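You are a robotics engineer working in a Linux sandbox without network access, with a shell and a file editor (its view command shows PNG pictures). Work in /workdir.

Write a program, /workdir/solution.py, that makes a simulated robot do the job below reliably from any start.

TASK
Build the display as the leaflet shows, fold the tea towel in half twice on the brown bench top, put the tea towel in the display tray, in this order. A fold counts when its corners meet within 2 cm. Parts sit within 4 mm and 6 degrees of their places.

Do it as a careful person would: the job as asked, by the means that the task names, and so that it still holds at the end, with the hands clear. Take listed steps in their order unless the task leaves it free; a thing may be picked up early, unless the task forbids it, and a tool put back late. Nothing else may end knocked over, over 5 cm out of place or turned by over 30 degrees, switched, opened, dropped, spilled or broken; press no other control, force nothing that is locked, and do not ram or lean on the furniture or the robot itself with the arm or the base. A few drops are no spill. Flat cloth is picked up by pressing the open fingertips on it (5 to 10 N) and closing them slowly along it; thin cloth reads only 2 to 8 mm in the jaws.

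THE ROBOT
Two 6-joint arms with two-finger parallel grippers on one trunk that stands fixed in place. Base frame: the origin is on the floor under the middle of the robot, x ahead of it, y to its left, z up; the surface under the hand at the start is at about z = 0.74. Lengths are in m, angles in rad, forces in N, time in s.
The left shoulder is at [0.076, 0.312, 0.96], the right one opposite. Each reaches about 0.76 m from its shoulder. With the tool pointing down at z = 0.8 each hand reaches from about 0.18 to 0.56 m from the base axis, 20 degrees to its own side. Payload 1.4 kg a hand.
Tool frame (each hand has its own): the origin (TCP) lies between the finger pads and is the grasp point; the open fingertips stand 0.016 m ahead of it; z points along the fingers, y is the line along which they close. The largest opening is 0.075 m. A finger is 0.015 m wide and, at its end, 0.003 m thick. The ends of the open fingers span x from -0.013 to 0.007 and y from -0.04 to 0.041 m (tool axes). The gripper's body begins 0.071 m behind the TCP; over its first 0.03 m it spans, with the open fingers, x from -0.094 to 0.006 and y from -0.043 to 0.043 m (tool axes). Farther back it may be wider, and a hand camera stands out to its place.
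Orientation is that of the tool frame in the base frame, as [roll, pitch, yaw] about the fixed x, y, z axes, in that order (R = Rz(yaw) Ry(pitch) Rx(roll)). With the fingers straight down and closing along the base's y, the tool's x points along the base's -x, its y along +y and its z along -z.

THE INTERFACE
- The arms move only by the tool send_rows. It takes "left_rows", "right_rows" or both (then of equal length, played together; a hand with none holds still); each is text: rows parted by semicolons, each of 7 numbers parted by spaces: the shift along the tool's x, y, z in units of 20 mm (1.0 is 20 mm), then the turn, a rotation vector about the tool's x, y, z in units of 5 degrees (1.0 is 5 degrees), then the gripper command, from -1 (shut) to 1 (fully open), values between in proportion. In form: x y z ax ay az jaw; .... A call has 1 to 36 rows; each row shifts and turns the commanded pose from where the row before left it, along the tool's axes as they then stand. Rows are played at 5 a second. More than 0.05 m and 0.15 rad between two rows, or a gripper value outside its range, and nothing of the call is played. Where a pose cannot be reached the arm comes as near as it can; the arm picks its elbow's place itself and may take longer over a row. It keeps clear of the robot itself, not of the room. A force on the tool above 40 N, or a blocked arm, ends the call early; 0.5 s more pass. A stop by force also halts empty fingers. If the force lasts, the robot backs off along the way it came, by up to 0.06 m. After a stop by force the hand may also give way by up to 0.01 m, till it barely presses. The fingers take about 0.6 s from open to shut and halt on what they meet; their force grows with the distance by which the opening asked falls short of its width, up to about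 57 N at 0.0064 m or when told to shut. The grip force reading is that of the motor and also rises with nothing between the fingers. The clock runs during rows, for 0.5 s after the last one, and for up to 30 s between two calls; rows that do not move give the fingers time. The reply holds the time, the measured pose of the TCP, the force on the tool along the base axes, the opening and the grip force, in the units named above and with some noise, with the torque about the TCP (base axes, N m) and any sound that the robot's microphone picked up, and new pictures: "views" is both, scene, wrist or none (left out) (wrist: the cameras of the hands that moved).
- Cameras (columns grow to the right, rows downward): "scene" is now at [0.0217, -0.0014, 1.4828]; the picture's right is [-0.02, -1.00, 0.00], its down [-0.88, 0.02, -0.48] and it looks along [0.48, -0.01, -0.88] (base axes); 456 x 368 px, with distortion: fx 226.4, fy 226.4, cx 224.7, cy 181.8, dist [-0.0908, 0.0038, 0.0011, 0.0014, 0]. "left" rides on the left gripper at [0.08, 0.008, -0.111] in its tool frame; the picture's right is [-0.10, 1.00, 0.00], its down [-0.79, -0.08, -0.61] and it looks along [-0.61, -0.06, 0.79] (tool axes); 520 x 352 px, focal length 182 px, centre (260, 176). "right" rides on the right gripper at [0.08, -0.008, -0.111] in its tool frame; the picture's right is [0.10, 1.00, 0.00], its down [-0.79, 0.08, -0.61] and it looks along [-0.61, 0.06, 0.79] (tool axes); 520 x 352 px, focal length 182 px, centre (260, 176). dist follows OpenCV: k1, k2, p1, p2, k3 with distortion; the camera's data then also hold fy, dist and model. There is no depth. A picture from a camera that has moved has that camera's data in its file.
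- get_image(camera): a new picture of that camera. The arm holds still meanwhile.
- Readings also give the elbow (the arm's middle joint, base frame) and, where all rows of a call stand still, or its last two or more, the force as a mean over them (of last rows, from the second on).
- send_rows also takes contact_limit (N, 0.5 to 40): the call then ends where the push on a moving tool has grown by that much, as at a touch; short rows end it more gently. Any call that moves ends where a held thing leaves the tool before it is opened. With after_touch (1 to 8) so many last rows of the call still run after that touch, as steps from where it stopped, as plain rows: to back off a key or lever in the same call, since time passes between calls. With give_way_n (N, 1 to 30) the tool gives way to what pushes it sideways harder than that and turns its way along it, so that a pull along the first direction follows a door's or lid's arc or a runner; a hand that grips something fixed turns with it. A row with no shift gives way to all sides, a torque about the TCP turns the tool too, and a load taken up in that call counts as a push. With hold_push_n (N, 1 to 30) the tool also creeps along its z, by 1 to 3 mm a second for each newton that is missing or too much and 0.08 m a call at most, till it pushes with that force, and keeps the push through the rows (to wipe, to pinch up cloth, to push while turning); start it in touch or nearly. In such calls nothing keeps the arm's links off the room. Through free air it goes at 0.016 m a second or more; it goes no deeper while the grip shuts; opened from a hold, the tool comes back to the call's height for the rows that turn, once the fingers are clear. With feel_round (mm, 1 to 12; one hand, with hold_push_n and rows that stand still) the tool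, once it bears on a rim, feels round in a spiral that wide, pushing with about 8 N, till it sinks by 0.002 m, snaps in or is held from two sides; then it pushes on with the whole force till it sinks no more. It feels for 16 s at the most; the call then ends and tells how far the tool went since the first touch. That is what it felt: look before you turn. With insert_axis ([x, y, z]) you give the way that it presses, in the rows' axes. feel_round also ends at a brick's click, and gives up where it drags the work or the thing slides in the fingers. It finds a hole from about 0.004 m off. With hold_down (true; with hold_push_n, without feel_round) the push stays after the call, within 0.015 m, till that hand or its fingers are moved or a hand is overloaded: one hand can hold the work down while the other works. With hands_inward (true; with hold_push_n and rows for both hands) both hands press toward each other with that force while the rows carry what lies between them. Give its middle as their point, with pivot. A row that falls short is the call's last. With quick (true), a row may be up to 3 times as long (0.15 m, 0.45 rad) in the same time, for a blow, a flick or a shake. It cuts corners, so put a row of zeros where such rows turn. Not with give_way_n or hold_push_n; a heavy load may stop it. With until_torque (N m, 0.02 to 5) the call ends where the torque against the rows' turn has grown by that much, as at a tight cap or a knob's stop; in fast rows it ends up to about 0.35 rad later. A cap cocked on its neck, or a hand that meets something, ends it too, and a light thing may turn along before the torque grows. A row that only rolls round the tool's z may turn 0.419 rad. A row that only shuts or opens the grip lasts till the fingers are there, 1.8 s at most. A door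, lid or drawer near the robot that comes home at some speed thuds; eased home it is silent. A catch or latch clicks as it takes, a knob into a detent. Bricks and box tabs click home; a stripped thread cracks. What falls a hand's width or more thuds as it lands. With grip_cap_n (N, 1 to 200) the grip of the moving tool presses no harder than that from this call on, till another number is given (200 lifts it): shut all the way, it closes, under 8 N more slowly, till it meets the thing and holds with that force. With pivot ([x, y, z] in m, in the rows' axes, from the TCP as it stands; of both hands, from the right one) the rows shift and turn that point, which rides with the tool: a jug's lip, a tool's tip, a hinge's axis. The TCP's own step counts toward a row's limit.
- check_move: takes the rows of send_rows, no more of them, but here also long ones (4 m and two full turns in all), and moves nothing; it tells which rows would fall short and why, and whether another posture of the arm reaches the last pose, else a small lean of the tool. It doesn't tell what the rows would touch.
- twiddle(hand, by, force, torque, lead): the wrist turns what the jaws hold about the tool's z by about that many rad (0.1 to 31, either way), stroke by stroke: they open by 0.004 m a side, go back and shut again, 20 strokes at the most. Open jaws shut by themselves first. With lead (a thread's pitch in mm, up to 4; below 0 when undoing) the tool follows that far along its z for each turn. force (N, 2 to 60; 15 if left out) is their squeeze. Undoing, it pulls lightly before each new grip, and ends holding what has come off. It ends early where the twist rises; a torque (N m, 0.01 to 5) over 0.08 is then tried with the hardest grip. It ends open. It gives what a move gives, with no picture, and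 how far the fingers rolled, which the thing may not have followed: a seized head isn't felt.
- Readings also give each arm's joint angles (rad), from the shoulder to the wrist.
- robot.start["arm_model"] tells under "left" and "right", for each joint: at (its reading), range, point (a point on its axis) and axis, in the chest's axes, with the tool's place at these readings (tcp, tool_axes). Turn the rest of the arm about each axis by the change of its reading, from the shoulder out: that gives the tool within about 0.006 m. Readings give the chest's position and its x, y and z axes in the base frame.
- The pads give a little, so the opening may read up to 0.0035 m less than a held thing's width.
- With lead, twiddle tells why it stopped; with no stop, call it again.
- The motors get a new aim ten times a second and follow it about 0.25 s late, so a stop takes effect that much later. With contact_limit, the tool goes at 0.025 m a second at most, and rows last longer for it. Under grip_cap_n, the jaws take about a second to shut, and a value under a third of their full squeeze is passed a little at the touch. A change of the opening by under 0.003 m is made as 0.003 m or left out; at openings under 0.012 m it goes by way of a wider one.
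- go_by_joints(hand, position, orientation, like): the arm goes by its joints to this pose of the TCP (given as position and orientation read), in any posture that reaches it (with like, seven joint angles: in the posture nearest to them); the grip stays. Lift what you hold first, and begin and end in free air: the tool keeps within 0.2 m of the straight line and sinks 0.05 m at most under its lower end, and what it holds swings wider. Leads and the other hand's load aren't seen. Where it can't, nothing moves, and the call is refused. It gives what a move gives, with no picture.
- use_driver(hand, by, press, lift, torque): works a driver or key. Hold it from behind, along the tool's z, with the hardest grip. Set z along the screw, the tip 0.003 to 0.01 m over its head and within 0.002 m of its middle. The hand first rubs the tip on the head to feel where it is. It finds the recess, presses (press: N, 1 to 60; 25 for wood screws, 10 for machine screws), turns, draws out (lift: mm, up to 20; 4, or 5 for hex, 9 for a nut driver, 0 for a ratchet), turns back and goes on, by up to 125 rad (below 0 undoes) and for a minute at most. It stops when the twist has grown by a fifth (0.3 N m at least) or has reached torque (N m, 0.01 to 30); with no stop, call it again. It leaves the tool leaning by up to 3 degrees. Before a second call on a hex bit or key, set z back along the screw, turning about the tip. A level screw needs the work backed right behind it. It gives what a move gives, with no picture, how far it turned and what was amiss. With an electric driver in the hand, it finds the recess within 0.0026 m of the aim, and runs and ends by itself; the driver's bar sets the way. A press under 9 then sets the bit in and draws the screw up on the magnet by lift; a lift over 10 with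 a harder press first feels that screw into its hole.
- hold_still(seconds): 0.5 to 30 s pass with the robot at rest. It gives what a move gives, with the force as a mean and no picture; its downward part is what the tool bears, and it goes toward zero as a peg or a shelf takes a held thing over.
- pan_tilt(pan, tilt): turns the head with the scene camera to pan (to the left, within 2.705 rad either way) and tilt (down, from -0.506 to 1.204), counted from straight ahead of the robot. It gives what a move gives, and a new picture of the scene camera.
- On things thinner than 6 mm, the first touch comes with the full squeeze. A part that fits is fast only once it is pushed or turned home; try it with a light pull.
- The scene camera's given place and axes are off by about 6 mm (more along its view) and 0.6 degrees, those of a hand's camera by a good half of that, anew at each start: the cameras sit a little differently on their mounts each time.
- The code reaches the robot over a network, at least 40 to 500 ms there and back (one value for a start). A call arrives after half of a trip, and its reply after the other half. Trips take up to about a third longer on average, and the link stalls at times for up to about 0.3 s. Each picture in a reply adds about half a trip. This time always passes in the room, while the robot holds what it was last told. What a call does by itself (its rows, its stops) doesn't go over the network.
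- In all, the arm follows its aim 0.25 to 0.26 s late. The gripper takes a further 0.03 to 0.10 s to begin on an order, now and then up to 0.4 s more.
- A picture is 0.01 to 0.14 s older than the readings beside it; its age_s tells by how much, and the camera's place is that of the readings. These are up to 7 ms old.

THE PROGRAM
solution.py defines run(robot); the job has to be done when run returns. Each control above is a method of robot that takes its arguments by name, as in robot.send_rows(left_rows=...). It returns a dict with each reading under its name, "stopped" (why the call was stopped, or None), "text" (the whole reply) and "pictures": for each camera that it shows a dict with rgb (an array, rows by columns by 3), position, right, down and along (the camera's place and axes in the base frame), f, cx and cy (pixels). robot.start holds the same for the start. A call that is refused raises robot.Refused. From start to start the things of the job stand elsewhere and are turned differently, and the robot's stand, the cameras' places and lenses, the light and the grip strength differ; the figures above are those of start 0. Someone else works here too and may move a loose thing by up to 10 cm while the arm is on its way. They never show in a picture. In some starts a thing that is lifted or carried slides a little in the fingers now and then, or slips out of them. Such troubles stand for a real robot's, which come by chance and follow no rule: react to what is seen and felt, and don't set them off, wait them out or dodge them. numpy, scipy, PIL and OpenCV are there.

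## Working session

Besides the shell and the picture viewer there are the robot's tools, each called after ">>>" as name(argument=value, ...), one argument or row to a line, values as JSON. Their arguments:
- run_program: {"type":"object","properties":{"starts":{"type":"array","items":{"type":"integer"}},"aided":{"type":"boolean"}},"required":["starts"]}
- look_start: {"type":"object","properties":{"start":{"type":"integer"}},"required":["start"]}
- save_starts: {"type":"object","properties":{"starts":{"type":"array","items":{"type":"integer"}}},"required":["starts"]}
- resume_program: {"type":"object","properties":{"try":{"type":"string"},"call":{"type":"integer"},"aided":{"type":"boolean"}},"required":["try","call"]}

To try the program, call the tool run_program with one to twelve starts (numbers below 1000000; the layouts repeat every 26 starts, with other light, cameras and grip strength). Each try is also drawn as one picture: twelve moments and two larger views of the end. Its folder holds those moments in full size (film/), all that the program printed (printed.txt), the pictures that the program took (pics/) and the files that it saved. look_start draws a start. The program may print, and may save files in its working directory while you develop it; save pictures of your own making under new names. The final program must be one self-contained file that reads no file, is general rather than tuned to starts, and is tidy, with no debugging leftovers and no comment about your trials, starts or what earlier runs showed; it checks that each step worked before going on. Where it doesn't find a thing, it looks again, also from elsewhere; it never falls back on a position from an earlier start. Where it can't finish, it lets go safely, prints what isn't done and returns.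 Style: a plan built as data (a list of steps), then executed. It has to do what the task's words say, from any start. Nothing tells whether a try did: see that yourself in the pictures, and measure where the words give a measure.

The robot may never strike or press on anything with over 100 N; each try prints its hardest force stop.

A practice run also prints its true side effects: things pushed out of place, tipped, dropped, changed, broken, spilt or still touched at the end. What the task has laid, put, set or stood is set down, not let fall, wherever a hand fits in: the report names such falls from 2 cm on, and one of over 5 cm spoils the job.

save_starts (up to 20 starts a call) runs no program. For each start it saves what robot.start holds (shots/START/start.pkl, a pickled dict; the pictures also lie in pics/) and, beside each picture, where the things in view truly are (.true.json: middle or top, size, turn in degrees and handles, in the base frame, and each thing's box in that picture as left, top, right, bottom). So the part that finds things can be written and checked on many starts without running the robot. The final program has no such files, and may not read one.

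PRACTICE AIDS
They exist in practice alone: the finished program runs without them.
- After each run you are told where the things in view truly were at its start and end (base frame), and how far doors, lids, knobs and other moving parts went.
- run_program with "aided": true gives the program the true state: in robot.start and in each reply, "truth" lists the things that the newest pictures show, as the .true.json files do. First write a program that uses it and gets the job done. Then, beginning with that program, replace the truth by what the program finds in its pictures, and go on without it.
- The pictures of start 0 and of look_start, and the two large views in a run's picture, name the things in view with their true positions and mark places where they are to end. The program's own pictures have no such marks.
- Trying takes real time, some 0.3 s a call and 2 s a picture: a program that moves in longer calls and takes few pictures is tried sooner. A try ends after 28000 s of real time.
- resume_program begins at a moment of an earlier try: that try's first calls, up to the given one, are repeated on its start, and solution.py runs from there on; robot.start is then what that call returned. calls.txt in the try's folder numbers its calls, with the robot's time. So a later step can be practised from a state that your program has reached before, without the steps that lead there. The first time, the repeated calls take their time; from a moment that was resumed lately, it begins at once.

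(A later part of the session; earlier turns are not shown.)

```bash
cd /workdir; cat src/k_survey.py src/i_world.py
```

```text
CALIBRATION_VIEWS = [(0.3, 0, 0.6), (0.27, 0.9, 0.35), (0.27, 0, -0.15), (0.27, -0.9, 0.35), (0.24, 0, 0.2)]
BLOCK_PLACES = (0.05, -0.06, -0.015)


class Missing(Trouble):
    """A thing is not seen where it was believed to be."""


class Surveyor(Mover):
    """Looks for things and keeps track of them."""

    def look(self, camera, things):
        """Takes a picture and returns those of the things that it confirms."""
        view = self.world.picture(camera)
        return [thing for thing in things if self.world.see(view, thing)]

    def calibrate_cameras(self):
        self.rig.set_jaws({side: OPENING for side in SIDE})
        for side in SIDE:
            self.park(side)
            for turn in (0.3, -0.6, 0.9, None):
                if self.world.sight_fingertips(side):
                    break
                if turn is None:
                    raise Trouble(f"the {side} fingertips cannot be made out")
                self.go(side, self.arm[side].tool @ pose(R=rx(turn * 0.5) @ ry(0.1)))

    def fill_block(self, view):
        """Tells the block's ends apart by the hoop, and puts the hoop and the posts in their holes."""
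        world, block = self.world, self.world.block
        scores = [rate(view, HOOP, block.T @ pose([s * BLOCK_PLACES[0], 0, 0.004]), np.zeros((1, 6)), [], 1.2)[0]
                  for s in (1, -1)]
        if scores[1] > scores[0]:
            block.reset(None, block.T @ pose(R=rz(np.pi)), STANDING)
        for thing, x in zip([world.hoop, *world.posts], BLOCK_PLACES):
            thing.put(block, block.T @ pose([x, 0, 0.004]), SEATED, SEATED)

    def find_missing(self, view):
        world = self.world
        if world.towel is None and not world.find_towel(view):
            return
        middle = world.towel.middle
        if not world.leaflet.known:
            behind = lattice((0.28, 0.46), (-0.08, 0.08), (0.133, 0.133), (3, 3, 1)) + middle
            world.find(view, world.leaflet, middle, 1.0, seeds=behind)
        for thing in (world.tray, world.block, world.sign, world.label):
            if not thing.known and world.find(view, thing, middle, 0.72) and thing is world.block:
                self.fill_block(view)
        if world.tray.known:
            world.orient_tray(view)

    def missing(self):
        return [thing.name for thing in self.world.things[1:] if not thing.known] + ["towel"] * (self.world.towel is None)

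    def survey(self):
        """Finds everything with the head, or else with the hands' cameras."""
        world = self.world
        for pan in (0.0, 0.3, -0.3):
            self.find_missing(world.turn_head(pan, 1.1))
            if not self.missing():
                break
        if pan:
            world.turn_head(0.0, 1.1)
        for side in SIDE:
            for y in (0.45, 0.25) if self.missing() else ():
                for T in self.viewpoints(side, np.array([0.45, -SIDE[side] * y, BENCH_Z]), [(0.42, 0, 0.3)]):
                    self.go(side, T)
                    self.find_missing(world.picture(side))
        if self.missing():
            raise Trouble("not found: " + ", ".join(self.missing()))

    def calibrate_arm(self, side):
        """Looks at the things on one side from several postures, which shows the joints' offsets."""
        world = self.world
        things = [world.tray] if side == "right" else [world.block, world.sign, world.label, world.hoop, *world.posts]
        target = np.mean([thing.middle for thing in things[:4]], 0)
        good = 0
        for T in self.viewpoints(side, target, CALIBRATION_VIEWS):
            self.go(side, T)
            view = world.picture(side)
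            seen = [thing for thing in things if world.see(view, thing)]
            good += bool(seen)
            if world.tray in seen:
                world.orient_tray(view)
        if good < 2:
            raise Trouble(f"the {side} camera recognises too little")

    def confirm(self, camera, thing):
        """Makes sure in a new picture that a thing is where it is believed, or finds it close by."""
        world, view = self.world, self.world.picture(camera)
        hosts = [thing]
        while isinstance(hosts[0].parent, Thing):
            hosts.insert(0, hosts[0].parent)
        seen = [world.see(view, host) for host in hosts]
        if seen[0] is False and hosts[0].parent is None and not seen[-1]:
            before = hosts[0].T
            if world.find(view, hosts[0], hosts[0].middle, 0.16):
                if hosts[0] is not world.tray and hosts[0].T[:3, 0] @ before[:3, 0] < 0:
                    hosts[0].put(None, hosts[0].T @ pose(R=rz(np.pi)), STANDING, STANDING)
                seen = [world.see(view, host) for host in hosts]
        if seen[-1] is False:
            raise Missing(f"the {thing.name} is not where it was")

    def look_closely(self, target, wishes):
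        """Takes the nearer hand to where it sees a place well. Returns which hand that is."""
        side = "left" if target[1] > -0.1 or self.held("right") else "right"
        self.make_way(OTHER[side], target)
        for T in islice(self.viewpoints(side, target, wishes), 1):
            self.go(side, T)
        return side

    def locate(self, thing):
        """Makes sure with the head's camera, or else with a hand's, where a thing is."""
        for camera in ("scene", None) if thing.known else ():
            try:
                return self.confirm(camera or self.look_closely(thing.middle, CALIBRATION_VIEWS), thing)
            except Missing:
                continue
        self.search(thing)

    def search(self, thing):
        """Looks for a lost thing round where it was, and then all over the bench."""
        world, last = self.world, np.r_[thing.middle[:2], BENCH_Z]
        places = lattice((world.front + 0.15, world.front + 0.42), (-0.48, 0.48), (BENCH_Z, BENCH_Z), (2, 4, 1))
        for place in [last, *sorted(places, key=lambda place: np.linalg.norm(place - last))]:
            thing.lose()
            camera = self.look_closely(place, [(0.33, heading, 0.25) for heading in (0, 0.6, -0.6)])
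            if world.find(world.picture(camera), thing, place, 0.3, any_way=True):
                if self.look(self.look_closely(thing.middle, CALIBRATION_VIEWS[1:]), [thing]):
                    return
        thing.lose()
        raise Trouble(f"the {thing.name} is not to be found")


STANDING = spread(np.array([12, 12, 0.3]), np.array([0.05, 0.05, 6]))
UNEVEN = spread(np.array([2, 2, 2]), np.array([1.5, 1.5, 3]))
SEATED = spread(np.array([0.5, 0.4, 0.4]), np.array([1.2, 1.2, 1.2]))
JAW_SHADE = slabs((-0.06, 0.005, -0.02, 0.02, -0.06), (-0.06, 0.005, -0.02, 0.02, 0.016))
FINGERTIP = np.array([0.0047, 0.002, 0.0164])
CHECK, STRIPE = 0.046, 0.015
FACING = np.array([[1.0, 0, 0], [0, 1, 0], [-1, 0, 0], [0, -1, 0]])


class Thing(Frame):
    """A rigid thing in the room."""

    def __init__(self, belief, name, shape):
        super().__init__(belief, None, pose(), STANDING)
        self.name, self.shape, self.known, self.play = name, shape, False, STANDING

    def put(self, parent, T, doubt, play):
        """Believes the thing to be at T, fixed to a parent; `play` is how far it may come to shift there."""
        self.reset(parent, T, doubt)
        self.known, self.play = True, play

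    def lose(self):
        self.put(None, self.T, STANDING, STANDING)
        self.known = False

    @property
    def solids(self):
        return placed(self.shape.solids, self.T) if self.known else []

    @property
    def middle(self):
        return apply(self.T, self.shape.middle)

    @property
    def corners(self):
        return apply(self.T, self.shape.corners)


def doubt_about(point, R, doubt, T):
    """A doubt given about a point along the axes R, in the axes of a thing at T."""
    A = np.linalg.solve(twist_map(T), twist_map(pose(point, R)))
    return A @ doubt @ A.T


def on_bench(T, rest=pose()):
    """The pose near T at which a thing lies flat on the bench, in one of its ways to rest."""
    flat = pose(UP * BENCH_Z, rz(heading_of(T[:3, :3] @ rest[0, :3]))) @ rest
    return shifted(flat, (T - flat)[:3, 3] * (1, 1, 0))


class Sighting:
    """Points of a frame and the pixels at which they were seen."""

    def __init__(self, points, uv):
        self.points, self.uv = np.repeat(points, 2, 0), np.repeat(uv, 2, 0)
        self.normals, self.weights = np.tile(np.eye(2), (len(uv), 1)), np.full(2 * len(uv), 1 / 0.4 ** 2)


class Outline:
    """The towel as it lies: a rectangle on the bench, and the points at which its sides were last seen."""

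    def __init__(self, T, size):
        self.T, self.size, self.seen = T, np.array(size, float), [np.zeros((0, 3))] * 4

    @property
    def middle(self):
        return self.T[:3, 3]

    @property
    def corners(self):
        return apply(self.T, lattice((-0.5, 0.5), (-0.5, 0.5), (0, 0), (2, 2, 1)) * np.r_[self.size, 0])

    def bulge(self, side):
        """How far the middle of a side stands out beyond its ends."""
        P = apply(inv(self.T), self.seen[side])
        along = P @ FACING[side - 1] * 2 / self.size[1 - side % 2]
        return -np.polyfit(along, P @ FACING[side], 2)[0] if len(P) > 20 else 0.0

    def complete(self, size, front):
        """Places a side that is hidden or hangs over the bench's edge by the opposite side and the towel's known size."""
        for k, out in enumerate(FACING):
            hanging = apply(self.T, out * size[k % 2] / 2)[0] < front + 0.02
            if (hanging or len(self.seen[k]) < 0.6 * len(self.seen[k - 2])) and self.T[0, :3] @ out < -0.7:
                self.T = self.T @ pose(out * (size - self.size)[k % 2] / 2)
                self.size[k % 2] = size[k % 2]

    def fit(self, seen):
        """Moves the sides onto points that were seen on them; a side without any follows the opposite one."""
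        side = np.concatenate([np.full(len(points), k) for k, points in enumerate(seen)])
        P, n = apply(inv(self.T), np.vstack(seen)), FACING[side]
        A, b = np.c_[np.eye(4)[side], np.cross(P, n)[:, 2]], (P * n).sum(1) - np.tile(self.size / 2, 2)[side]
        habit = np.array([[1, 0, 1, 0, 0], [0, 1, 0, 1, 0]])
        prior, weights = habit.T @ habit * 0.3 + np.eye(5) * 1e-4, np.ones(len(b))
        for width in (0.01, 0.005, 0.003, 0.003):
            d = np.linalg.solve(A.T @ (A * weights[:, None]) + prior, A.T @ (b * weights))
            weights = 1 / (1 + ((A @ d - b) / width) ** 2)
        self.T = self.T @ pose(R=rz(-d[4])) @ pose([*(d[:2] - d[2:4]) / 2, 0])
        self.size, self.seen = self.size + d[:2] + d[2:4], seen


class World:
    """What is known of the robot and the things around it, and how pictures add to that."""

    def __init__(self, robot):
        self.belief = Belief()
        self.rig = Rig(robot, self.belief)
        self.arm = self.rig.arm
        self.neck = Frame(self.belief, None, stated_pose(robot.start["pictures"]["scene"]), spread(0.5, 0.05))
        self.head = Frame(self.belief, self.neck, pose(), spread(np.array([6, 6, 10]), 0.6))
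        self.things = [Thing(self.belief, name, shape) for name, shape in (
            ("leaflet", LEAFLET), ("tray", TRAY), ("post block", BLOCK), ("sign", SIGN), ("label", LABEL),
            ("hoop", HOOP), ("first post", POST), ("second post", POST))]
        self.leaflet, self.tray, self.block, self.sign, self.label, self.hoop, *self.posts = self.things
        self.towel, self.front, self.stripes, self.rail_votes = None, None, np.ones(2), 0.0

    def picture(self, camera):
        picture = self.rig.robot.get_image(camera=camera)["pictures"][camera]
        return View(picture, self.head if camera == "scene" else self.arm[camera].camera)

    def turn_head(self, pan, tilt):
        picture = self.rig.take(self.rig.robot.pan_tilt(pan=pan, tilt=tilt))["pictures"]["scene"]
        self.neck.local = stated_pose(picture)
        return View(picture, self.head)

    def screens(self, view, thing=None):
        """Everything that can hide a thing in this view."""
        out = [(s, T, 0.001) for other in self.things if other is not thing for s, T in other.solids]
        out += [(s, T, 0.004) for s, T in BEAM[:1]]
        for arm in self.arm.values():
            if view.camera is arm.camera:
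                out += [(s, T, 0.002) for s, T in fingers(arm.tool, arm.width) + placed(PALM, arm.tool)]
                if thing and thing.shape is POST and thing.parent is arm.hand:
                    out.append((JAW_SHADE, arm.tool, 0.0))
            else:
                out += [(s, T, 0.004) for s, T in arm.solids(arm.q, arm.width)]
        return out

    def sight_fingertips(self, side):
        """Calibrates where the hand's camera sits from its open fingertips before a light wall."""
        arm, view = self.arm[side], self.picture(side)
        tips = np.array([FINGERTIP * (1, s, 1) + (0, s * arm.width / 2, 0) for s in (-1, 1)])
        grey, found = view.rgb.mean(2), []
        offsets = np.stack(np.meshgrid(*[np.arange(-14, 14, 0.25)] * 2), -1)
        for tip in tips:
            guess, back = view.project(apply(arm.tool, [tip, tip - (0.01, 0, 0.02)]))
            patch = sample(grey, guess + offsets)
            labels, _ = ndimage.label(patch < (np.percentile(patch, 3) + np.percentile(patch, 70)) / 2)
            finger = offsets[labels == 1 + np.bincount(labels.ravel(), minlength=2)[1:].argmax()]
            if not len(finger):
                return False
            reach = finger @ unit(guess - back)
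            found.append(guess + finger[reach > reach.max() - 0.6].mean(0))
        return self.belief.fuse(view, arm.hand, Sighting(tips, np.array(found)), 20)

    def see(self, view, thing):
        """Refines the pose of a thing near where it is believed. Returns whether it was recognised, None if hidden."""
        shape, screens = thing.shape, self.screens(view, thing)
        shown, whole = (len(in_sight(view, shape, thing.T, some)[0]) for some in (screens, []))
        if not thing.known or shown < max(15, 0.3 * whole):
            return None
        if shape is HOOP and abs(unit(thing.middle - view.T[:3, 3]) @ thing.T[:3, 1]) < 0.3:
            return None
        doubt = self.belief.between(thing, view.camera) + spread(0.7, 0.4)
        match = max((Match(view, shape, anneal(view, shape, thing.T, 2 * doubt, screens, stages), doubt, screens)
                     for stages in (FINE, COARSE)), key=lambda match: match.merit)
        if match.quality < 0.75:
            wide = doubt + thing.play
            moved = Match(view, shape, anneal(view, shape, thing.T, wide, screens), wide, screens)
            if moved.good and moved.merit > match.merit + 0.18:
                self.belief.forget(thing, thing.play, 1.0)
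                match = moved
        if match.good and not self.belief.fuse(view, thing, match, 35):
            self.belief.forget(thing, thing.play, 1.0)
            return self.belief.fuse(view, thing, match, 70)
        return match.good if match.count >= 15 else None

    def orient_tray(self, view):
        """Counts what a picture tells about which end of the tray has the rail, and turns the belief if need be."""
        tray, screens = self.tray, self.screens(view, self.tray)
        doubt = self.belief.between(tray, view.camera) + spread(np.array([3, 10, 0.5]), np.array([0.2, 0.2, 1]))
        kept, turned = (Match(view, TRAY, anneal(view, TRAY, T, doubt, screens), doubt, screens)
                        for T in (tray.T, tray.T @ pose([0, -0.012, 0], rz(np.pi))))
        self.rail_votes += kept.merit - turned.merit
        if self.rail_votes < 0:
            tray.put(None, on_bench(turned.T), STANDING, STANDING)
            self.rail_votes *= -1
            self.see(view, tray)

    def seeds(self, view, thing, rest, near, radius):
        """Spots on the bench where the picture has the colour of a thing that rests this way."""
        shape, cell = thing.shape, 0.005
        z = BENCH_Z + apply(rest, shape.middle)[2]
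        xs, ys = np.arange(0.12, 0.95, cell), np.arange(-0.85, 0.85, cell)
        P = np.stack(np.meshgrid(xs, ys, [z], indexing="ij"), -1).reshape(-1, 3)
        uv = view.project(P)
        tint, blue = (sample(view.tint(colour), uv) * view.shows(uv) for colour in (shape.colour, "blue"))
        size = 0.15 * np.ptp(shape.corners, axis=0).max() / cell
        blobs = (ndimage.gaussian_filter((tint - blue).reshape(len(xs), -1), size)
                 - 1.8 * ndimage.gaussian_filter(tint.reshape(len(xs), -1), 4 * size))
        peaks = ((blobs == ndimage.maximum_filter(blobs, 7)) & (blobs > 0.02)).ravel()
        peaks &= (np.abs(P[:, 0] - self.front - BENCH_DEPTH / 2) < BENCH_DEPTH / 2 - 0.01)
        peaks = np.nonzero(peaks & (np.linalg.norm(P[:, :2] - near[:2], axis=1) < radius))[0]
        peaks = peaks[~hidden(view.T[:3, 3], P[peaks], self.screens(view, thing))]
        return P[peaks[np.argsort(-blobs.ravel()[peaks])[:10]]]

    def find(self, view, thing, near, radius, any_way=False, seeds=None):
        """Searches a part of the bench for a thing. Returns whether it was found."""
        shape, screens, guesses = thing.shape, self.screens(view, thing), []
        size = np.ptp(shape.corners, axis=0).max()
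        shifts = lattice((-0.12 * size, 0.12 * size), (-0.12 * size, 0.12 * size), (0, 0), (7, 7, 1))
        for rest in shape.rests if any_way else shape.rests[:1]:
            for seed in self.seeds(view, thing, rest, near, radius) if seeds is None else seeds:
                tries = []
                for yaw in np.radians(np.arange(0, 360, 12)):
                    T = pose(R=rz(yaw)) @ rest
                    T = shifted(T, seed - apply(T, shape.middle))
                    scores = rate(view, shape, T, np.c_[shifts @ T[:3, :3], 0 * shifts], screens, 2.0)
                    tries.append((scores.max(), shifted(T, shifts[scores.argmax()]), rest))
                guesses += sorted(tries, key=lambda guess: -guess[0])[:3]
        best, others = None, [s for other in self.things if other is not thing and not other.parent for s in other.solids]
        for _, T, rest in sorted(guesses, key=lambda guess: -guess[0])[:6]:
            play = doubt_about(apply(T, shape.middle), np.eye(3), STANDING + any_way * UNEVEN, T)
            doubt = play + doubt_about(apply(T, shape.middle), np.eye(3), spread(np.array([30 * size] * 2 + [2]), 0.6), T)
            T = anneal(view, shape, T, doubt, screens)
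            for start in [T] + [T @ pose([0, y, 0], rz(np.pi)) for y in (0, -0.024) if shape is TRAY]:
                match = Match(view, shape, start, doubt, screens)
                if match.good and match.score > 0.8 and (best is None or match.score > best[0].score) and (
                        any_way or clearance(placed(shape.solids, match.T), others) > -0.004):
                    best = match, on_bench(match.T, rest), play
        if best is None:
            return False
        thing.put(None, best[1], best[2], best[2])
        self.belief.fuse(view, thing, best[0])
        return True

    def cloth_map(self, view, cell):
        """The bench from above: places, how blue each one is, and whether the picture shows it."""
        xs, ys = np.arange(0.1, 0.9, cell), np.arange(-0.8, 0.7, cell)
        P = np.stack(np.meshgrid(xs, ys, [BENCH_Z + 0.002], indexing="ij"), -1)[:, :, 0]
        uv = view.project(P)
        shown = view.shows(uv)
        shown[shown] = ~hidden(view.T[:3, 3], P[shown], self.screens(view))
        return P, uv, shown

    def find_towel(self, view):
        """Finds the towel's rough outline as the largest patch with its blue in it, near where it is expected."""
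        P, uv, shown = self.cloth_map(view, 0.004)
        blue = (sample(view.tint("blue"), uv) > 0.6) & shown
        pale = ndimage.binary_opening((sample(view.tones(), uv)[..., 0] > 0.33) & shown)
        labels, count = ndimage.label(pale & ndimage.binary_dilation(blue, iterations=4))
        away = np.linalg.norm(P[blue] - (self.towel.middle if self.towel else (0.42, 0, BENCH_Z)), axis=1)
        votes = np.bincount(labels[blue], np.exp(-(away / 0.35) ** 2), count + 2)[1:]
        if votes.max() < 200:
            return False
        middle, size, turn = cv2.minAreaRect(P[labels == 1 + votes.argmax()][:, :2].astype(np.float32))
        quarters = round((turn - (np.degrees(heading_of(self.towel.T[:3, 0])) if self.towel else 90)) / 90)
        before = self.towel
        self.towel = Outline(pose([*middle, BENCH_Z], rz(np.radians(turn - 90 * quarters))), size[::1 - 2 * (quarters % 2)])
        self.trace_towel(view)
        self.front = self.bench_front(view) or self.front or self.towel.corners[:, 0].min() - 0.025
        if before:
            self.towel.complete(before.size, self.front)
        return True

    def towel_moved(self, view):
        """Whether the picture shows bare bench where the towel is believed to be."""
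        local = lattice((-0.5, 0.5), (-0.5, 0.5), (0, 0), (50, 50, 1)) * np.r_[self.towel.size, 0]
        inside, P = (self.towel.size / 2 - np.abs(local[:, :2])).min(1), apply(self.towel.T, local)
        uv = view.project(P)
        shown = view.shows(uv) & ~hidden(view.T[:3, 3], P, self.screens(view)) & (P[:, 0] > self.front + 0.01)
        cloth = sample(view.tones(), uv)[..., 0] > 0.3
        return bool(((inside > 0.015) & ~cloth & shown).sum() > 0.04 * shown.sum())

    def bench_front(self, view):
        """Where the bench begins, judged by its far edge before the pale wall; None if that is unseen."""
        P = lattice((0.7, 1.3), (-0.45, 0.45), (BENCH_Z, BENCH_Z), (200, 31, 1)).reshape(31, -1, 3)
        uv = view.project(P)
        shown = view.shows(uv)
        shown[shown] = ~hidden(view.T[:3, 3], P[shown], self.screens(view))
        wood = np.clip((0.22 - sample(view.tones(), uv)[..., 0]) / 0.15, -1, 1) * shown
        ends = [row[k, 0] for row, tone, k in zip(P, wood, np.cumsum(wood, 1).argmax(1))
                if 20 < k < 180 and tone[k - 20:k].mean() > 0.6 and tone[k:k + 20].mean() < -0.5]
        return np.percentile(ends, 65) - BENCH_DEPTH if len(ends) > 4 else None

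    def read_stripes(self, view):
        """Notes to which side of the flat towel's middle the stripe lies, along the axis that runs across the picture."""
        axis = np.abs(self.towel.T[1, :2]).argmax()
        self.stripes[axis] = np.sign(self.stripe(view, self.towel.T @ pose(R=rz(axis * np.pi / 2)), 0.12, 0.1) or 1)

    def stripe(self, view, T, length=CHECK, width=0.02):
        """How far along x the towel's nearest light stripe lies from the origin of a frame on it; None if unseen."""
        local = lattice((-length, length), (-width, width), (0.004, 0.004), (90, 15, 1))
        P = apply(T, local)
        uv = view.project(P)
        shown = view.shows(uv) & ~hidden(view.T[:3, 3], P, self.screens(view))
        angles = local[shown, :1] * 2 * np.pi / CHECK * (1, 2, 3)
        terms = np.c_[np.cos(angles), np.sin(angles), np.ones(len(angles))]
        fit = np.linalg.lstsq(terms, -sample(view.tones(), uv)[shown, 0], rcond=None)[0]
        if shown.mean() < 0.3 or np.hypot(fit[0], fit[3]) < 0.06:
            return None
        return np.arctan2(fit[3], fit[0]) * CHECK / (2 * np.pi)

    def cloth_strip(self, view, T):
        """The cloth's tones along a frame's x axis, every half millimetre; NaN where they are hidden."""
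        P = apply(T, lattice((-0.1, 0.1), (-0.008, 0.016), (0, 0), (401, 9, 1))).reshape(9, -1, 3)
        uv = view.project(P)
        shown = view.shows(uv)
        shown[shown] = ~hidden(view.T[:3, 3], P[shown], self.screens(view))
        return np.where(shown, sample(view.tones(), uv)[..., 0], np.nan)

    def cloth_edge(self, view, T, half, out, reach=0.03):
        """Points at which the cloth ends, sought across a line that runs to either side of a frame's y axis."""
        count = int(half / 0.0025)
        P = apply(T, lattice((-half, half), (out - reach, out + reach), (0, 0), (count, int(reach / 0.0005), 1)))
        P = P.reshape(-1, count, 3).swapaxes(0, 1)
        uv = view.project(P)
        shown = view.shows(uv)
        shown[shown] = ~hidden(view.T[:3, 3], P[shown], self.screens(view))
        cloth = np.clip((sample(view.tones(), uv)[..., 0] - 0.3) / 0.15, -1, 1) * shown
        ends = np.clip(np.cumsum(cloth, 1).argmax(1), 8, P.shape[1] - 10)
        return np.array([(row[k] + row[k + 1]) / 2 for row, tone, k in zip(P, cloth, ends)
                         if tone[k - 8:k].mean() > 0.6 and tone[k + 2:k + 9].mean() < -0.6]).reshape(-1, 3)

    def trace_towel(self, view):
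        """Refines the towel's outline from its edges in a picture."""
        towel = self.towel
        seen = [self.cloth_edge(view, towel.T @ pose(UP * 0.002, rz((k - 1) * np.pi / 2)), towel.size[1 - k % 2] / 2 - 0.008,
                                towel.size[k % 2] / 2) for k in range(4)]
        if sum(map(len, seen)) > 10:
            towel.fit(seen)
```

```bash
cd /workdir; cat src/h_rig.py src/f_shapes.py; cat exp/harness.py; cat mk.py
```

```text
OPENING = 0.075
DEAD_BAND = np.radians([[-0.53, -1.45, -0.9, -0.9, -0.7, -0.7], [0.5, 1.2, 0.6, 0.7, 0.6, 0.65]])
BACKLASH = np.radians([0.16, 0, 0, 0, 0, 0])
STIFFNESS = np.array([80.0, 80, 80, 15, 10, 10])
SLACK = spread(1.5, 0.35)


class Trouble(Exception):
    """A step did not work out."""


def jaw_for(width):
    return float(np.clip(2 * width / OPENING - 1, -1, 1))


def motor_pose(reply, side):
    return pose(reply[side + "_position"], Rotation.from_euler("xyz", reply[side + "_orientation"]).as_matrix())


def joint_readings(reply, side):
    """The six joint angles, taken from the tool's pose where that gives them more finely."""
    q = np.delete(np.array(reply[side + "_joint angles"], float), 2)
    finer = ik(side, motor_pose(reply, side))
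    return finer if finer is not None and np.abs(finer - q).max() < 0.004 else q


class Arm:
    """One arm: what its motors report, the aim that it was last given, and its calibrated frames."""

    def __init__(self, side, belief, start):
        self.side, self.belief = side, belief
        self.joints = Joints(belief, side, joint_readings(start, side))
        self.hand = Frame(belief, self.joints, pose(), SLACK)
        mount = inv(motor_pose(start, side)) @ stated_pose(start["pictures"][side])
        self.camera = Frame(belief, self.hand, mount, spread(3.0, 0.4))
        self.aim, self.aim_known, self.jaw, self.holding = self.q, True, 1.0, 0.0
        self.band, self.way, self.turned = DEAD_BAND.copy(), np.zeros(6), self.q
        self.read(start)

    @property
    def q(self):
        return self.joints.q

    @property
    def tool(self):
        return self.hand.T

    def read(self, reply):
        """Takes new readings; the farther the arm has gone, the less is known of its slack."""
        motors = joint_readings(reply, self.side)
        q = self.turned = np.clip(self.turned, motors - BACKLASH, motors + BACKLASH)
        gone = np.linalg.norm(q - self.q)
        if gone > 0.003:
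            keep = np.exp(-gone / 0.7)
            self.hand.local = blend(pose(), self.hand.local, keep)
            self.belief.forget(self.hand, SLACK * (1.02 - keep ** 2), keep)
        self.joints.q = q
        self.width = reply[self.side + "_gripper_width"]
        self.force = np.array(reply[self.side + "_contact_force"])

    def solve(self, T):
        """The motor readings at which the tool truly stands at T, or None."""
        q = ik(self.side, inv(self.joints.parent.T) @ T @ inv(self.hand.local))
        return None if q is None else q - self.joints.local

    def need(self, T):
        """The motor readings for a pose, or for one a little nearer where the arm is too short."""
        for nearer in np.arange(0, 0.025, 0.002):
            q = self.solve(shifted(T, unit(arm_base(self.side) - T[:3, 3]) * nearer))
            if q is not None:
                return q
        raise Trouble(f"the {self.side} arm cannot reach {T[:3, 3].round(3)}")

    def pressing(self, T, point, force):
        """The joint angles to aim at, so that the tool, held up at T by a touch at a point, presses with this force."""
        q, local = self.need(T), apply(inv(T), point)
        levers = np.array([apply(self.tool_at(q + turn), local) - apply(self.tool_at(q), local) for turn in np.eye(6) * 1e-5])
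        return q + levers @ force / 1e-5 / STIFFNESS

    def ease(self, T):
        """How far (rad) the arm stays from its limits and from full stretch with the tool at T."""
        q = self.solve(T)
        if q is None:
            return -1.0
        return min((q - Q_LOW).min(), (Q_HIGH - q).min(), 0.5 * (q[2] - FORE_BEND - 0.15))

    def comfort(self, T):
        """Rates a pose: higher away from the limits and with a straighter wrist."""
        ease = self.ease(T)
        return ease if ease < 0 else min(ease, 0.35) - 0.05 * np.abs(self.solve(T)[4:] - (np.pi / 2, 0)).sum()

    def tool_at(self, q):
        return self.joints.parent.T @ fk(self.side, q + self.joints.local) @ self.hand.local

    def solids(self, q, width):
        """The hand's and the links' solids at these joint angles; the upper arm comes last."""
        base = self.joints.parent.T
        return (hand_solids(self.side, self.tool_at(q), width)
                + [(s, base @ T) for s, T in link_solids(self.side, q + self.joints.local)])

    def aims_for(self, qs):
        """Aims that lead each joint by its friction band, so that the arm itself follows qs."""
        aims, here, self.way = [], self.q, np.zeros(6)
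        idle = np.radians(0.12)
        lead = np.clip(self.aim - self.q, self.band[0] + idle, self.band[1] - idle)
        for q in qs:
            going = np.abs(q - here) > np.radians(0.07)
            way = np.where(going, np.sign(q - here), self.way)
            self.way, self.turned = way, np.where(way != self.way, here, self.turned)
            here = np.where(going, q, here)
            aim = here + np.where(self.way == 0, lead, np.where(self.way > 0, self.band[1], self.band[0]))
            aims.append(np.clip(aim, Q_LOW + 0.005, Q_HIGH - 0.005))
        return aims

    def learn(self):
        """After a move through free air, the lead of each joint that was to move shows its band's edge."""
        self.aim_known &= np.abs(self.aim - self.q).max() < np.radians(3.5)
        for edge, way in enumerate((-1, 1)):
            change = np.where(self.way == way, self.aim - self.q - self.band[edge], 0)
            self.band[edge] += change
            self.band[1 - edge] += 0.4 * change
        self.band = np.clip(self.band, DEAD_BAND - np.radians(0.9), DEAD_BAND + np.radians(0.9))


class Rig:
    """Both arms and the calls that move them."""

    def __init__(self, robot, belief):
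        self.robot = robot
        self.arm = {side: Arm(side, belief, robot.start) for side in SIDE}
        self.stopped, self.slipped = None, False

    def take(self, reply):
        for arm in self.arm.values():
            arm.read(reply)
        self.stopped, self.slipped = reply["stopped"], "held thing left" in str(reply["stopped"])
        return reply

    def rows_for(self, aims, jaws):
        """Joint aims and jaw commands, cut into steps that the robot accepts."""
        count = max(len(a) for a in aims.values())
        tracks, rows = {}, {side: [] for side in aims}
        for side, a in aims.items():
            arm = self.arm[side]
            j = list(jaws.get(side, [arm.jaw]))
            tracks[side] = [np.r_[arm.aim, arm.jaw]] + [np.r_[a[min(k, len(a) - 1)], j[min(k, len(j) - 1)]]
                                                        for k in range(count)]
        for k in range(count):
            gaps = [gap(fk(side, t[k]), fk(side, t[k + 1])) for side, t in tracks.items()]
            parts = 1 + int(max(max(d / 0.042, a / 0.13) for d, a in gaps))
            for side, t in tracks.items():
                rows[side] += list(np.linspace(t[k], t[k + 1], parts + 1)[1:])
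        return rows

    def play(self, aims, jaws=None):
        """Sends joint aims, one list per arm. Returns whether all of them were played."""
        rows = self.rows_for(aims, jaws or {})
        for first in range(0, len(rows[next(iter(rows))]), 36):
            text = {}
            for side in rows:
                poses = [fk(side, self.arm[side].aim)] + [fk(side, row) for row in rows[side][first:first + 36]]
                lines = []
                for A, B, row in zip(poses, poses[1:], rows[side][first:]):
                    D = inv(A) @ B
                    numbers = [*(D[:3, 3] / 0.02), *(rotvec(D[:3, :3]) / np.radians(5)), np.clip(row[6], -1, 1)]
                    lines.append(" ".join(f"{v:.5f}" for v in numbers))
                text[side + "_rows"] = "; ".join(lines)
            reply = self.take(self.robot.send_rows(**text))
            for side in rows:
                arm, last = self.arm[side], rows[side][first:first + 36][-1]
                arm.aim, arm.jaw = last[:6], last[6]
                if self.stopped or f"{side} hand out of reach" in reply["text"]:
                    arm.aim, arm.aim_known = arm.q, arm.aim_known and self.slipped
            if self.stopped:
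                return False
        return True

    def resync(self, side):
        """Gives the arm its own place as its aim, after a call that left the aim unknown."""
        arm = self.arm[side]
        q, M = arm.q, fk(side, arm.q)
        angles = Rotation.from_matrix(M[:3, :3]).as_euler("xyz")
        self.take(self.robot.go_by_joints(hand=side, position=M[:3, 3].tolist(), orientation=angles.tolist(),
                                          like=np.insert(q, 2, 0.0).tolist()))
        arm.aim, arm.aim_known, arm.band = q, True, DEAD_BAND.copy()

    def track(self, paths, jaws=None, free=True):
        """Moves the arms through lists of joint angles; `free` says that they touch nothing."""
        aims = {side: self.arm[side].aims_for(qs) for side, qs in paths.items()}
        done = self.play({side: a + a[-1:] for side, a in aims.items()}, jaws)
        if done and free:
            for side in paths:
                self.arm[side].learn()
        return done

    def follow(self, paths, **options):
        """Moves the tools through lists of poses."""
        return self.track({side: [self.arm[side].need(T) for T in poses] for side, poses in paths.items()}, **options)

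    def move(self, side, T, stride=0.02, turn=0.1, **options):
        return self.follow({side: line(self.arm[side].tool, T, stride, turn)}, **options)

    def settle(self, goals, within=0.001, tries=4):
        """Corrects small misses of the tools in free air."""
        for _ in range(tries):
            off = {side: [T] for side, T in goals.items() if np.dot(gap(self.arm[side].tool, T), (1, 0.06)) > within}
            if not off:
                return
            self.follow(off)

    def work_jaws(self, widths, rest=3):
        """Takes the jaws through lists of widths while the arms hold still."""
        return self.play({side: [self.arm[side].aim] * (len(steps) + rest) for side, steps in widths.items()},
                         {side: [jaw_for(width) for width in steps] for side, steps in widths.items()})

    def set_jaws(self, widths, rows=1, rest=3):
        return self.work_jaws({side: np.linspace((self.arm[side].jaw + 1) * OPENING / 2, width, rows + 1)[1:]
                               for side, width in widths.items()}, rest)


def stroke(a, b, radius=0.0, spacing=0.005):
    """Edge points along a line, as rows of place, tangent and the radius of a rod around it."""
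    length = np.linalg.norm(np.subtract(b, a))
    count = max(2, round((length - 0.004) / spacing))
    t = np.linspace(0.002 / length, 1 - 0.002 / length, 2 * count + 1)[1::2, None]
    return np.c_[a + np.subtract(b, a) * t, np.tile([*unit(np.subtract(b, a)), radius], (count, 1))]


def circle(T, size, radius=0.0, count=16):
    a = np.arange(count) * 2 * np.pi / count
    out = np.c_[np.cos(a), np.sin(a), 0 * a]
    return np.c_[apply(T, out * size), np.cross(UP, out) @ T[:3, :3].T, np.full(count, radius)]


def loop(x, y0, y1, z, spacing=0.005):
    corners = [(-x, y0, z), (x, y0, z), (x, y1, z), (-x, y1, z)]
    return np.vstack([stroke(corners[k - 1], corners[k], 0, spacing) for k in range(4)])


def creases(solid, spacing=0.005):
    return np.vstack([stroke(a, b, 0, spacing) for a, b in solid.edges])


def dowel_edges(z0, z1):
    return np.vstack([stroke((0, 0, z0), (0, 0, z1), s * DOWEL, 0.004) for s in (-1, 1)])


def lattice(x, y, z, counts):
    axes = [np.linspace(low, high, n) for (low, high), n in zip((x, y, z), counts)]
    return np.stack(np.meshgrid(*axes), -1).reshape(-1, 3)


class Shape:
    """A kind of thing in its own frame (origin under its middle): bodies, edges, colour and points that have it,
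    ways to rest, and dark pits, each with a light point beside it."""

    def __init__(self, solids, edges, colour, core, rests=(), pits=np.zeros((0, 2, 3))):
        self.solids, self.edges, self.colour, self.core, self.pits = solids, np.vstack(edges), colour, core, pits
        self.corners = np.vstack([s.corners for s in solids])
        self.middle = (self.corners.min(0) + self.corners.max(0)) / 2
        self.rests = [pose([0, 0, -(self.corners @ R[2]).min()], R) for R in (np.eye(3), *rests)]

    def outline(self, eye):
        """The edge points that the shape itself does not hide from an eye, and their tangents."""
        P, tangents = self.edges[:, :3], self.edges[:, 3:6]
        aside = np.cross(tangents, P - eye)
        P = P + aside * self.edges[:, 6:] / (np.linalg.norm(aside, axis=1, keepdims=True) + 1e-9)
        seen = ~np.any([s.hides(eye, P, -0.0009) for s in self.solids], 0)
        return P[seen], tangents[seen]


BENCH_Z, BENCH_DEPTH = 0.74, 0.78
DOWEL = 0.006
RAIL_Y, RAIL_Z, HOLE_X = 0.150, 0.028, 0.060
RING = pose([0, 0, 0.057], rx(np.pi / 2))
FLAT = (rx(np.pi / 2), rx(-np.pi / 2))
LABEL_BODY, SIGN_BODY, BLOCK_BODY = box(0.07, 0.012, 0, 0.046), box(0.17, 0.02, 0, 0.05), box(0.17, 0.05, 0, 0.022)

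LABEL = Shape([LABEL_BODY], [creases(LABEL_BODY, 0.004)], "cream",
              lattice((-0.03, 0.03), (-0.003, 0.003), (0.004, 0.042), (5, 2, 3)), FLAT)
SIGN = Shape([SIGN_BODY], [creases(SIGN_BODY), circle(pose([0, 0, 0.05]), 0.0064)], "green",
             lattice((-0.08, 0.08), (-0.006, 0.006), (0.004, 0.046), (8, 2, 2)), FLAT)
BLOCK = Shape([BLOCK_BODY], [creases(BLOCK_BODY)], "khaki",
              lattice((-0.08, 0.08), (-0.02, 0.02), (0.004, 0.018), (8, 2, 2)))
POST = Shape([rod((0, 0, 0), (0, 0, 0.11), DOWEL, 12)],
             [dowel_edges(0, 0.11)] + [circle(pose([0, 0, z]), 0.0053, 0, 12) for z in (0, 0.11)], "dark wood",
             lattice((0, 0), (0, 0), (0.005, 0.105), (1, 1, 14)), FLAT[:1])
HOOP = Shape([rod((0, -0.004, 0.057), (0, 0.004, 0.057), 0.03, 16), rod((0, 0, 0), (0, 0, 0.028), DOWEL, 12)],
             [circle(RING, 0.027, s * 0.004, 36) for s in (-1, 1)] + [dowel_edges(0, 0.028), circle(pose(), 0.0053, 0, 12)],
             "pink", circle(RING, 0.015, 0, 12)[:, :3], FLAT)
TRAY = Shape([box(0.235, 0.324, 0, 0.005)] + [
    slabs((x0, x1, y0, y1, 0), (x0, x1, y0, y1, RAIL_Z)) for x0, x1, y0, y1 in (
        (-0.1175, 0.1175, 0.132, 0.162), (-0.1175, 0.1175, -0.162, -0.156),
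        (-0.1175, -0.1115, -0.162, 0.162), (0.1115, 0.1175, -0.162, 0.162))],
    [loop(0.1175, -0.162, 0.162, z, 0.012) for z in (0, RAIL_Z)]
    + [loop(0.1115, -0.156, 0.132, z, 0.016) for z in (0.005, RAIL_Z)]
    + [loop(0.036, RAIL_Y - 0.0066, RAIL_Y + 0.0066, RAIL_Z, 0.004)]
    + [circle(pose([s * HOLE_X, RAIL_Y, RAIL_Z]), 0.0063) for s in (-1, 1)], "pine",
    lattice((-0.1, 0.1), (-0.145, 0.125), (0.015, 0.015), (5, 6, 1)),
    pits=np.array([[(s * x, RAIL_Y, RAIL_Z) for x in pair] for s in (-1, 1) for pair in ((HOLE_X, 0.08), (0.025, 0.09), (0.008, 0.1))]))
LEAFLET = Shape([slabs((-0.21, 0.21, -0.097, 0.097, 0), (-0.21, 0.21, -0.004, 0.004, 0.265))],
                [loop(0.21, -0.097, 0.097, 0, 0.01)]
                + [stroke((x, y, 0), (x, y / 2, 0.135), 0, 0.01) for x in (-0.21, 0.21) for y in (-0.097, 0.097)],
                "cream", lattice((-0.2, 0.2), (-0.08, 0.08), (0.03, 0.03), (10, 3, 1)))
BENCH = [(slabs((0.1, 1.1, -1.0, 1.0, BENCH_Z - 0.1), (0.1, 1.1, -1.0, 1.0, BENCH_Z - 0.004)), pose())]
BEAM = [(slabs((-0.12, 0.158, -0.42, 0.42, 0.815), (-0.12, 0.158, -0.42, 0.42, 0.892)), pose()),
        (rod((-0.03, 0, 0.89), (-0.03, 0, 1.45), 0.05), pose())]


# ---- development harness ----
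import pickle,os,re,glob,traceback
np.set_printoptions(precision=3, suppress=True, linewidth=190)
NAME={'tray':'display tray','post block':'post block','sign':'dark green sign','label':'cream label block','hoop':'little woven hoop','first post':'sign post','second post':'sign post'}
class Spy:
    def __init__(s,robot,n): s.robot,s.n,s.start,s.Refused,s.pending,s.truth,s.t,s.log=robot,n,robot.start,robot.Refused,None,None,0,[]
    def flush(s):
        if s.pending:
            v,n,cam=s.pending;s.pending=None;w=DEV['job'].world
            s.log.append(dict(n=n,cam=cam,rgb=v.rgb.astype(np.uint8),T=v.T,f=v.f,centre=v.centre,dist=v.dist,truth=s.truth,notes=DEV['notes'],towel=w.towel and w.towel.corners,
                things={t.name:t.T for t in w.things if t.known},tools={h:(a.tool,a.width) for h,a in w.arm.items()},extra=DEV.pop('extra',None)))
            DEV['notes']=[]
    def __getattr__(s,name):
        def call(**k):
            s.flush();r=getattr(s.robot,name)(**k);s.n+=1;s.t=r.get('time_s',s.t);s.truth=r.get('truth',s.truth)
            if r.get('stopped') and 'held' not in str(r['stopped']): print(' [%d %s]'%(s.n,'left' if 'held' in str(r['stopped']) else re.sub(r'stopped in |the force on the tool passed its limit at |\(the readings.*','',str(r['stopped']))[:60]),end='')
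            open('texts.txt','a').write('%d %s %s\n'%(s.n,name,' | '.join(l for l in r.get('text','').split('\n') if not re.match(r'(left|right)_(pos|ori|ft|joint|elbow|finger)|chest|head',l))))
            return r
        return call
DEV=dict(notes=[])
def dev_names():
    out={k:v for k,v in globals().items() if isinstance(v,(type,Shape))}
    out['spy']=DEV['spy'];return out
def dev_save():
    names={id(v):k for k,v in dev_names().items()}
    class P(pickle.Pickler):
        def persistent_id(s,o): return names.get(id(o))
    with open('state_%d.pkl'%DEV['spy'].n,'wb') as f: P(f).dump((DEV['job'],DEV['step']))
def dev_load(path):
    names=dev_names()
    class U(pickle.Unpickler):
        def persistent_load(s,k): return names[k]
    return U(open(path,'rb')).load()
def dev_wrap(cls,name,before=None,after=None):
    f=getattr(cls,name)
    def g(*a,**k):
        if before: before(*a)
        r=f(*a,**k)
        if after: after(r,*a)
        return r
    setattr(cls,name,g)
def dev_err(thing):
    c=[t for t in DEV['spy'].truth or [] if t['name']==NAME.get(thing.name) and 'centre' in t]
    if not c: return ''
    t=min(c,key=lambda t:np.linalg.norm(thing.middle-t['centre']))
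    return '%s yaw %.0f tilt %.0f/%s'%(((thing.middle-t['centre'])*1000).round().astype(int),(np.degrees(heading_of(thing.T[:3,0]))-t['yaw']+90)%180-90,np.degrees(np.arccos(min(1,thing.T[2,2]))),t.get('tilt'))
def _pic(v,w,*a): DEV['spy'].pending=(v,DEV['spy'].n,a[0] if isinstance(a[0],str) else 'scene')
dev_wrap(World,'picture',after=_pic);dev_wrap(World,'turn_head',after=_pic)
def _match(r,m,*a): DEV.setdefault('m',[]).append('q%.2f s%.2f n%d'%(m.quality,m.score,m.count))
dev_wrap(Match,'__init__',after=_match)
def _see(r,w,v,t):
    if r is not None: DEV['notes'].append('%s %s %s u%.0f %s'%(t.name,r,'|'.join(DEV.get('m',[])[-2:]),getattr(w.belief,'surprise',0),dev_err(t)))
    DEV['m']=[]
dev_wrap(World,'see',after=_see)
def _trace(r,w,*a): DEV['extra']=[w.towel.corners]+list(w.towel.seen)
dev_wrap(World,'trace_towel',after=_trace)
def _reach(r,e,T):
    if not DEV.setdefault('at',[]) or np.abs(DEV['at'][-1]-r).max()>1e-6: DEV['at'].append(r)
dev_wrap(Entry,'reached',after=_reach)
def _slide(r,*a):
    if CONFIG.get('verbose',1) or not r: print('  ',DEV['spy'].n,r,' '.join('%.0f,%.0f,%.1f'%tuple(o) for o in DEV['at']))
    DEV['at']=[]
dev_wrap(Job,'slide_in',after=_slide)
def _learn(a):
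    d=np.degrees(a.aim-a.q)
    if np.abs(d).max()>3.5 and DEV.get('said',0)<2: print(' [%d %s lead %d]'%(DEV['spy'].n,a.side,np.abs(d).max()),end='');DEV['said']=DEV.get('said',0)+1
dev_wrap(Arm,'learn',before=_learn)
def _act(name):
    def f(job,*a):
        if CONFIG.get('verbose',1): print(' %d %.0fs %s'%(DEV['spy'].n,DEV['spy'].t,name),*[x if isinstance(x,str) else x.name for x in a if isinstance(x,(str,Thing))])
        dev_save()
    return f
for _n in CONFIG.get('acts','pick set_down hand_over insert drag_tray').split(): dev_wrap(Job,_n,before=_act(_n))
def run(robot):
    res=CONFIG.get('resume');spy=DEV['spy']=Spy(robot,0);t0=time.time()
    if res and robot.start['time_s']>0:
        start=re.findall(r'start(\d+)',os.getcwd())[0];c=[]
        for d in [d for r in res.split() for d in glob.glob('/workdir/runs/%s*_start%s'%(r,start))]:
            at={int(l.split()[0]):float(l.split()[1]) for l in open(d+'/calls.txt') if l[0].isdigit()}
            c+=[(abs(at.get(n,1e9)-robot.start['time_s']),n,f) for f in glob.glob(d+'/state_*.pkl') for n in [int(f.split('_')[-1][:-4])]]
        _,spy.n,f=min(c);job,first=dev_load(f);print('from',f[14:],'%.1f'%_)
    else: job,first=Job(World(spy)),0
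    DEV['job']=job;first=CONFIG.get('first',first)
    try:
        if 'experiment' in globals(): DEV['step']=first;return experiment(job)
        plan=make_plan(job)
        for k,step_ in list(enumerate(plan))[first:CONFIG.get('last',99)+1]:
            if k in CONFIG.get('skip',()): continue
            DEV['step']=k;dev_save()
            if CONFIG.get('verbose',1)>1: print('%d %.0fs == %d %s'%(spy.n,spy.t,k,step_[0]))
            if not carry_out(job,step_): break
            DEV['step']=k+1;dev_save()
    except Exception as e: print(spy.n,repr(e),'<',' < '.join('%s:%d'%(f.name,f.lineno) for f in traceback.extract_tb(e.__traceback__)[::-1][:6]))
    finally:
        spy.flush();pickle.dump(spy.log,open('log.pkl','wb'));print('calls',spy.n,'sim %.0fs real %.0fs'%(spy.t,time.time()-t0))
import sys,glob
src=''.join(open(f).read() for f in sorted(glob.glob('/workdir/src/*.py')))
if sys.argv[1:]==['final']: out=src
else:
    cfg=eval('dict(%s)'%' '.join(sys.argv[1:]))
    out=src+'\nCONFIG=%r\n'%cfg+open('/workdir/exp/harness.py').read()+(open('/workdir/exp/%s.py'%cfg['exp']).read() if 'exp' in cfg else '')
compile(out,'s','exec');open('/workdir/solution.py','w').write(out)
```

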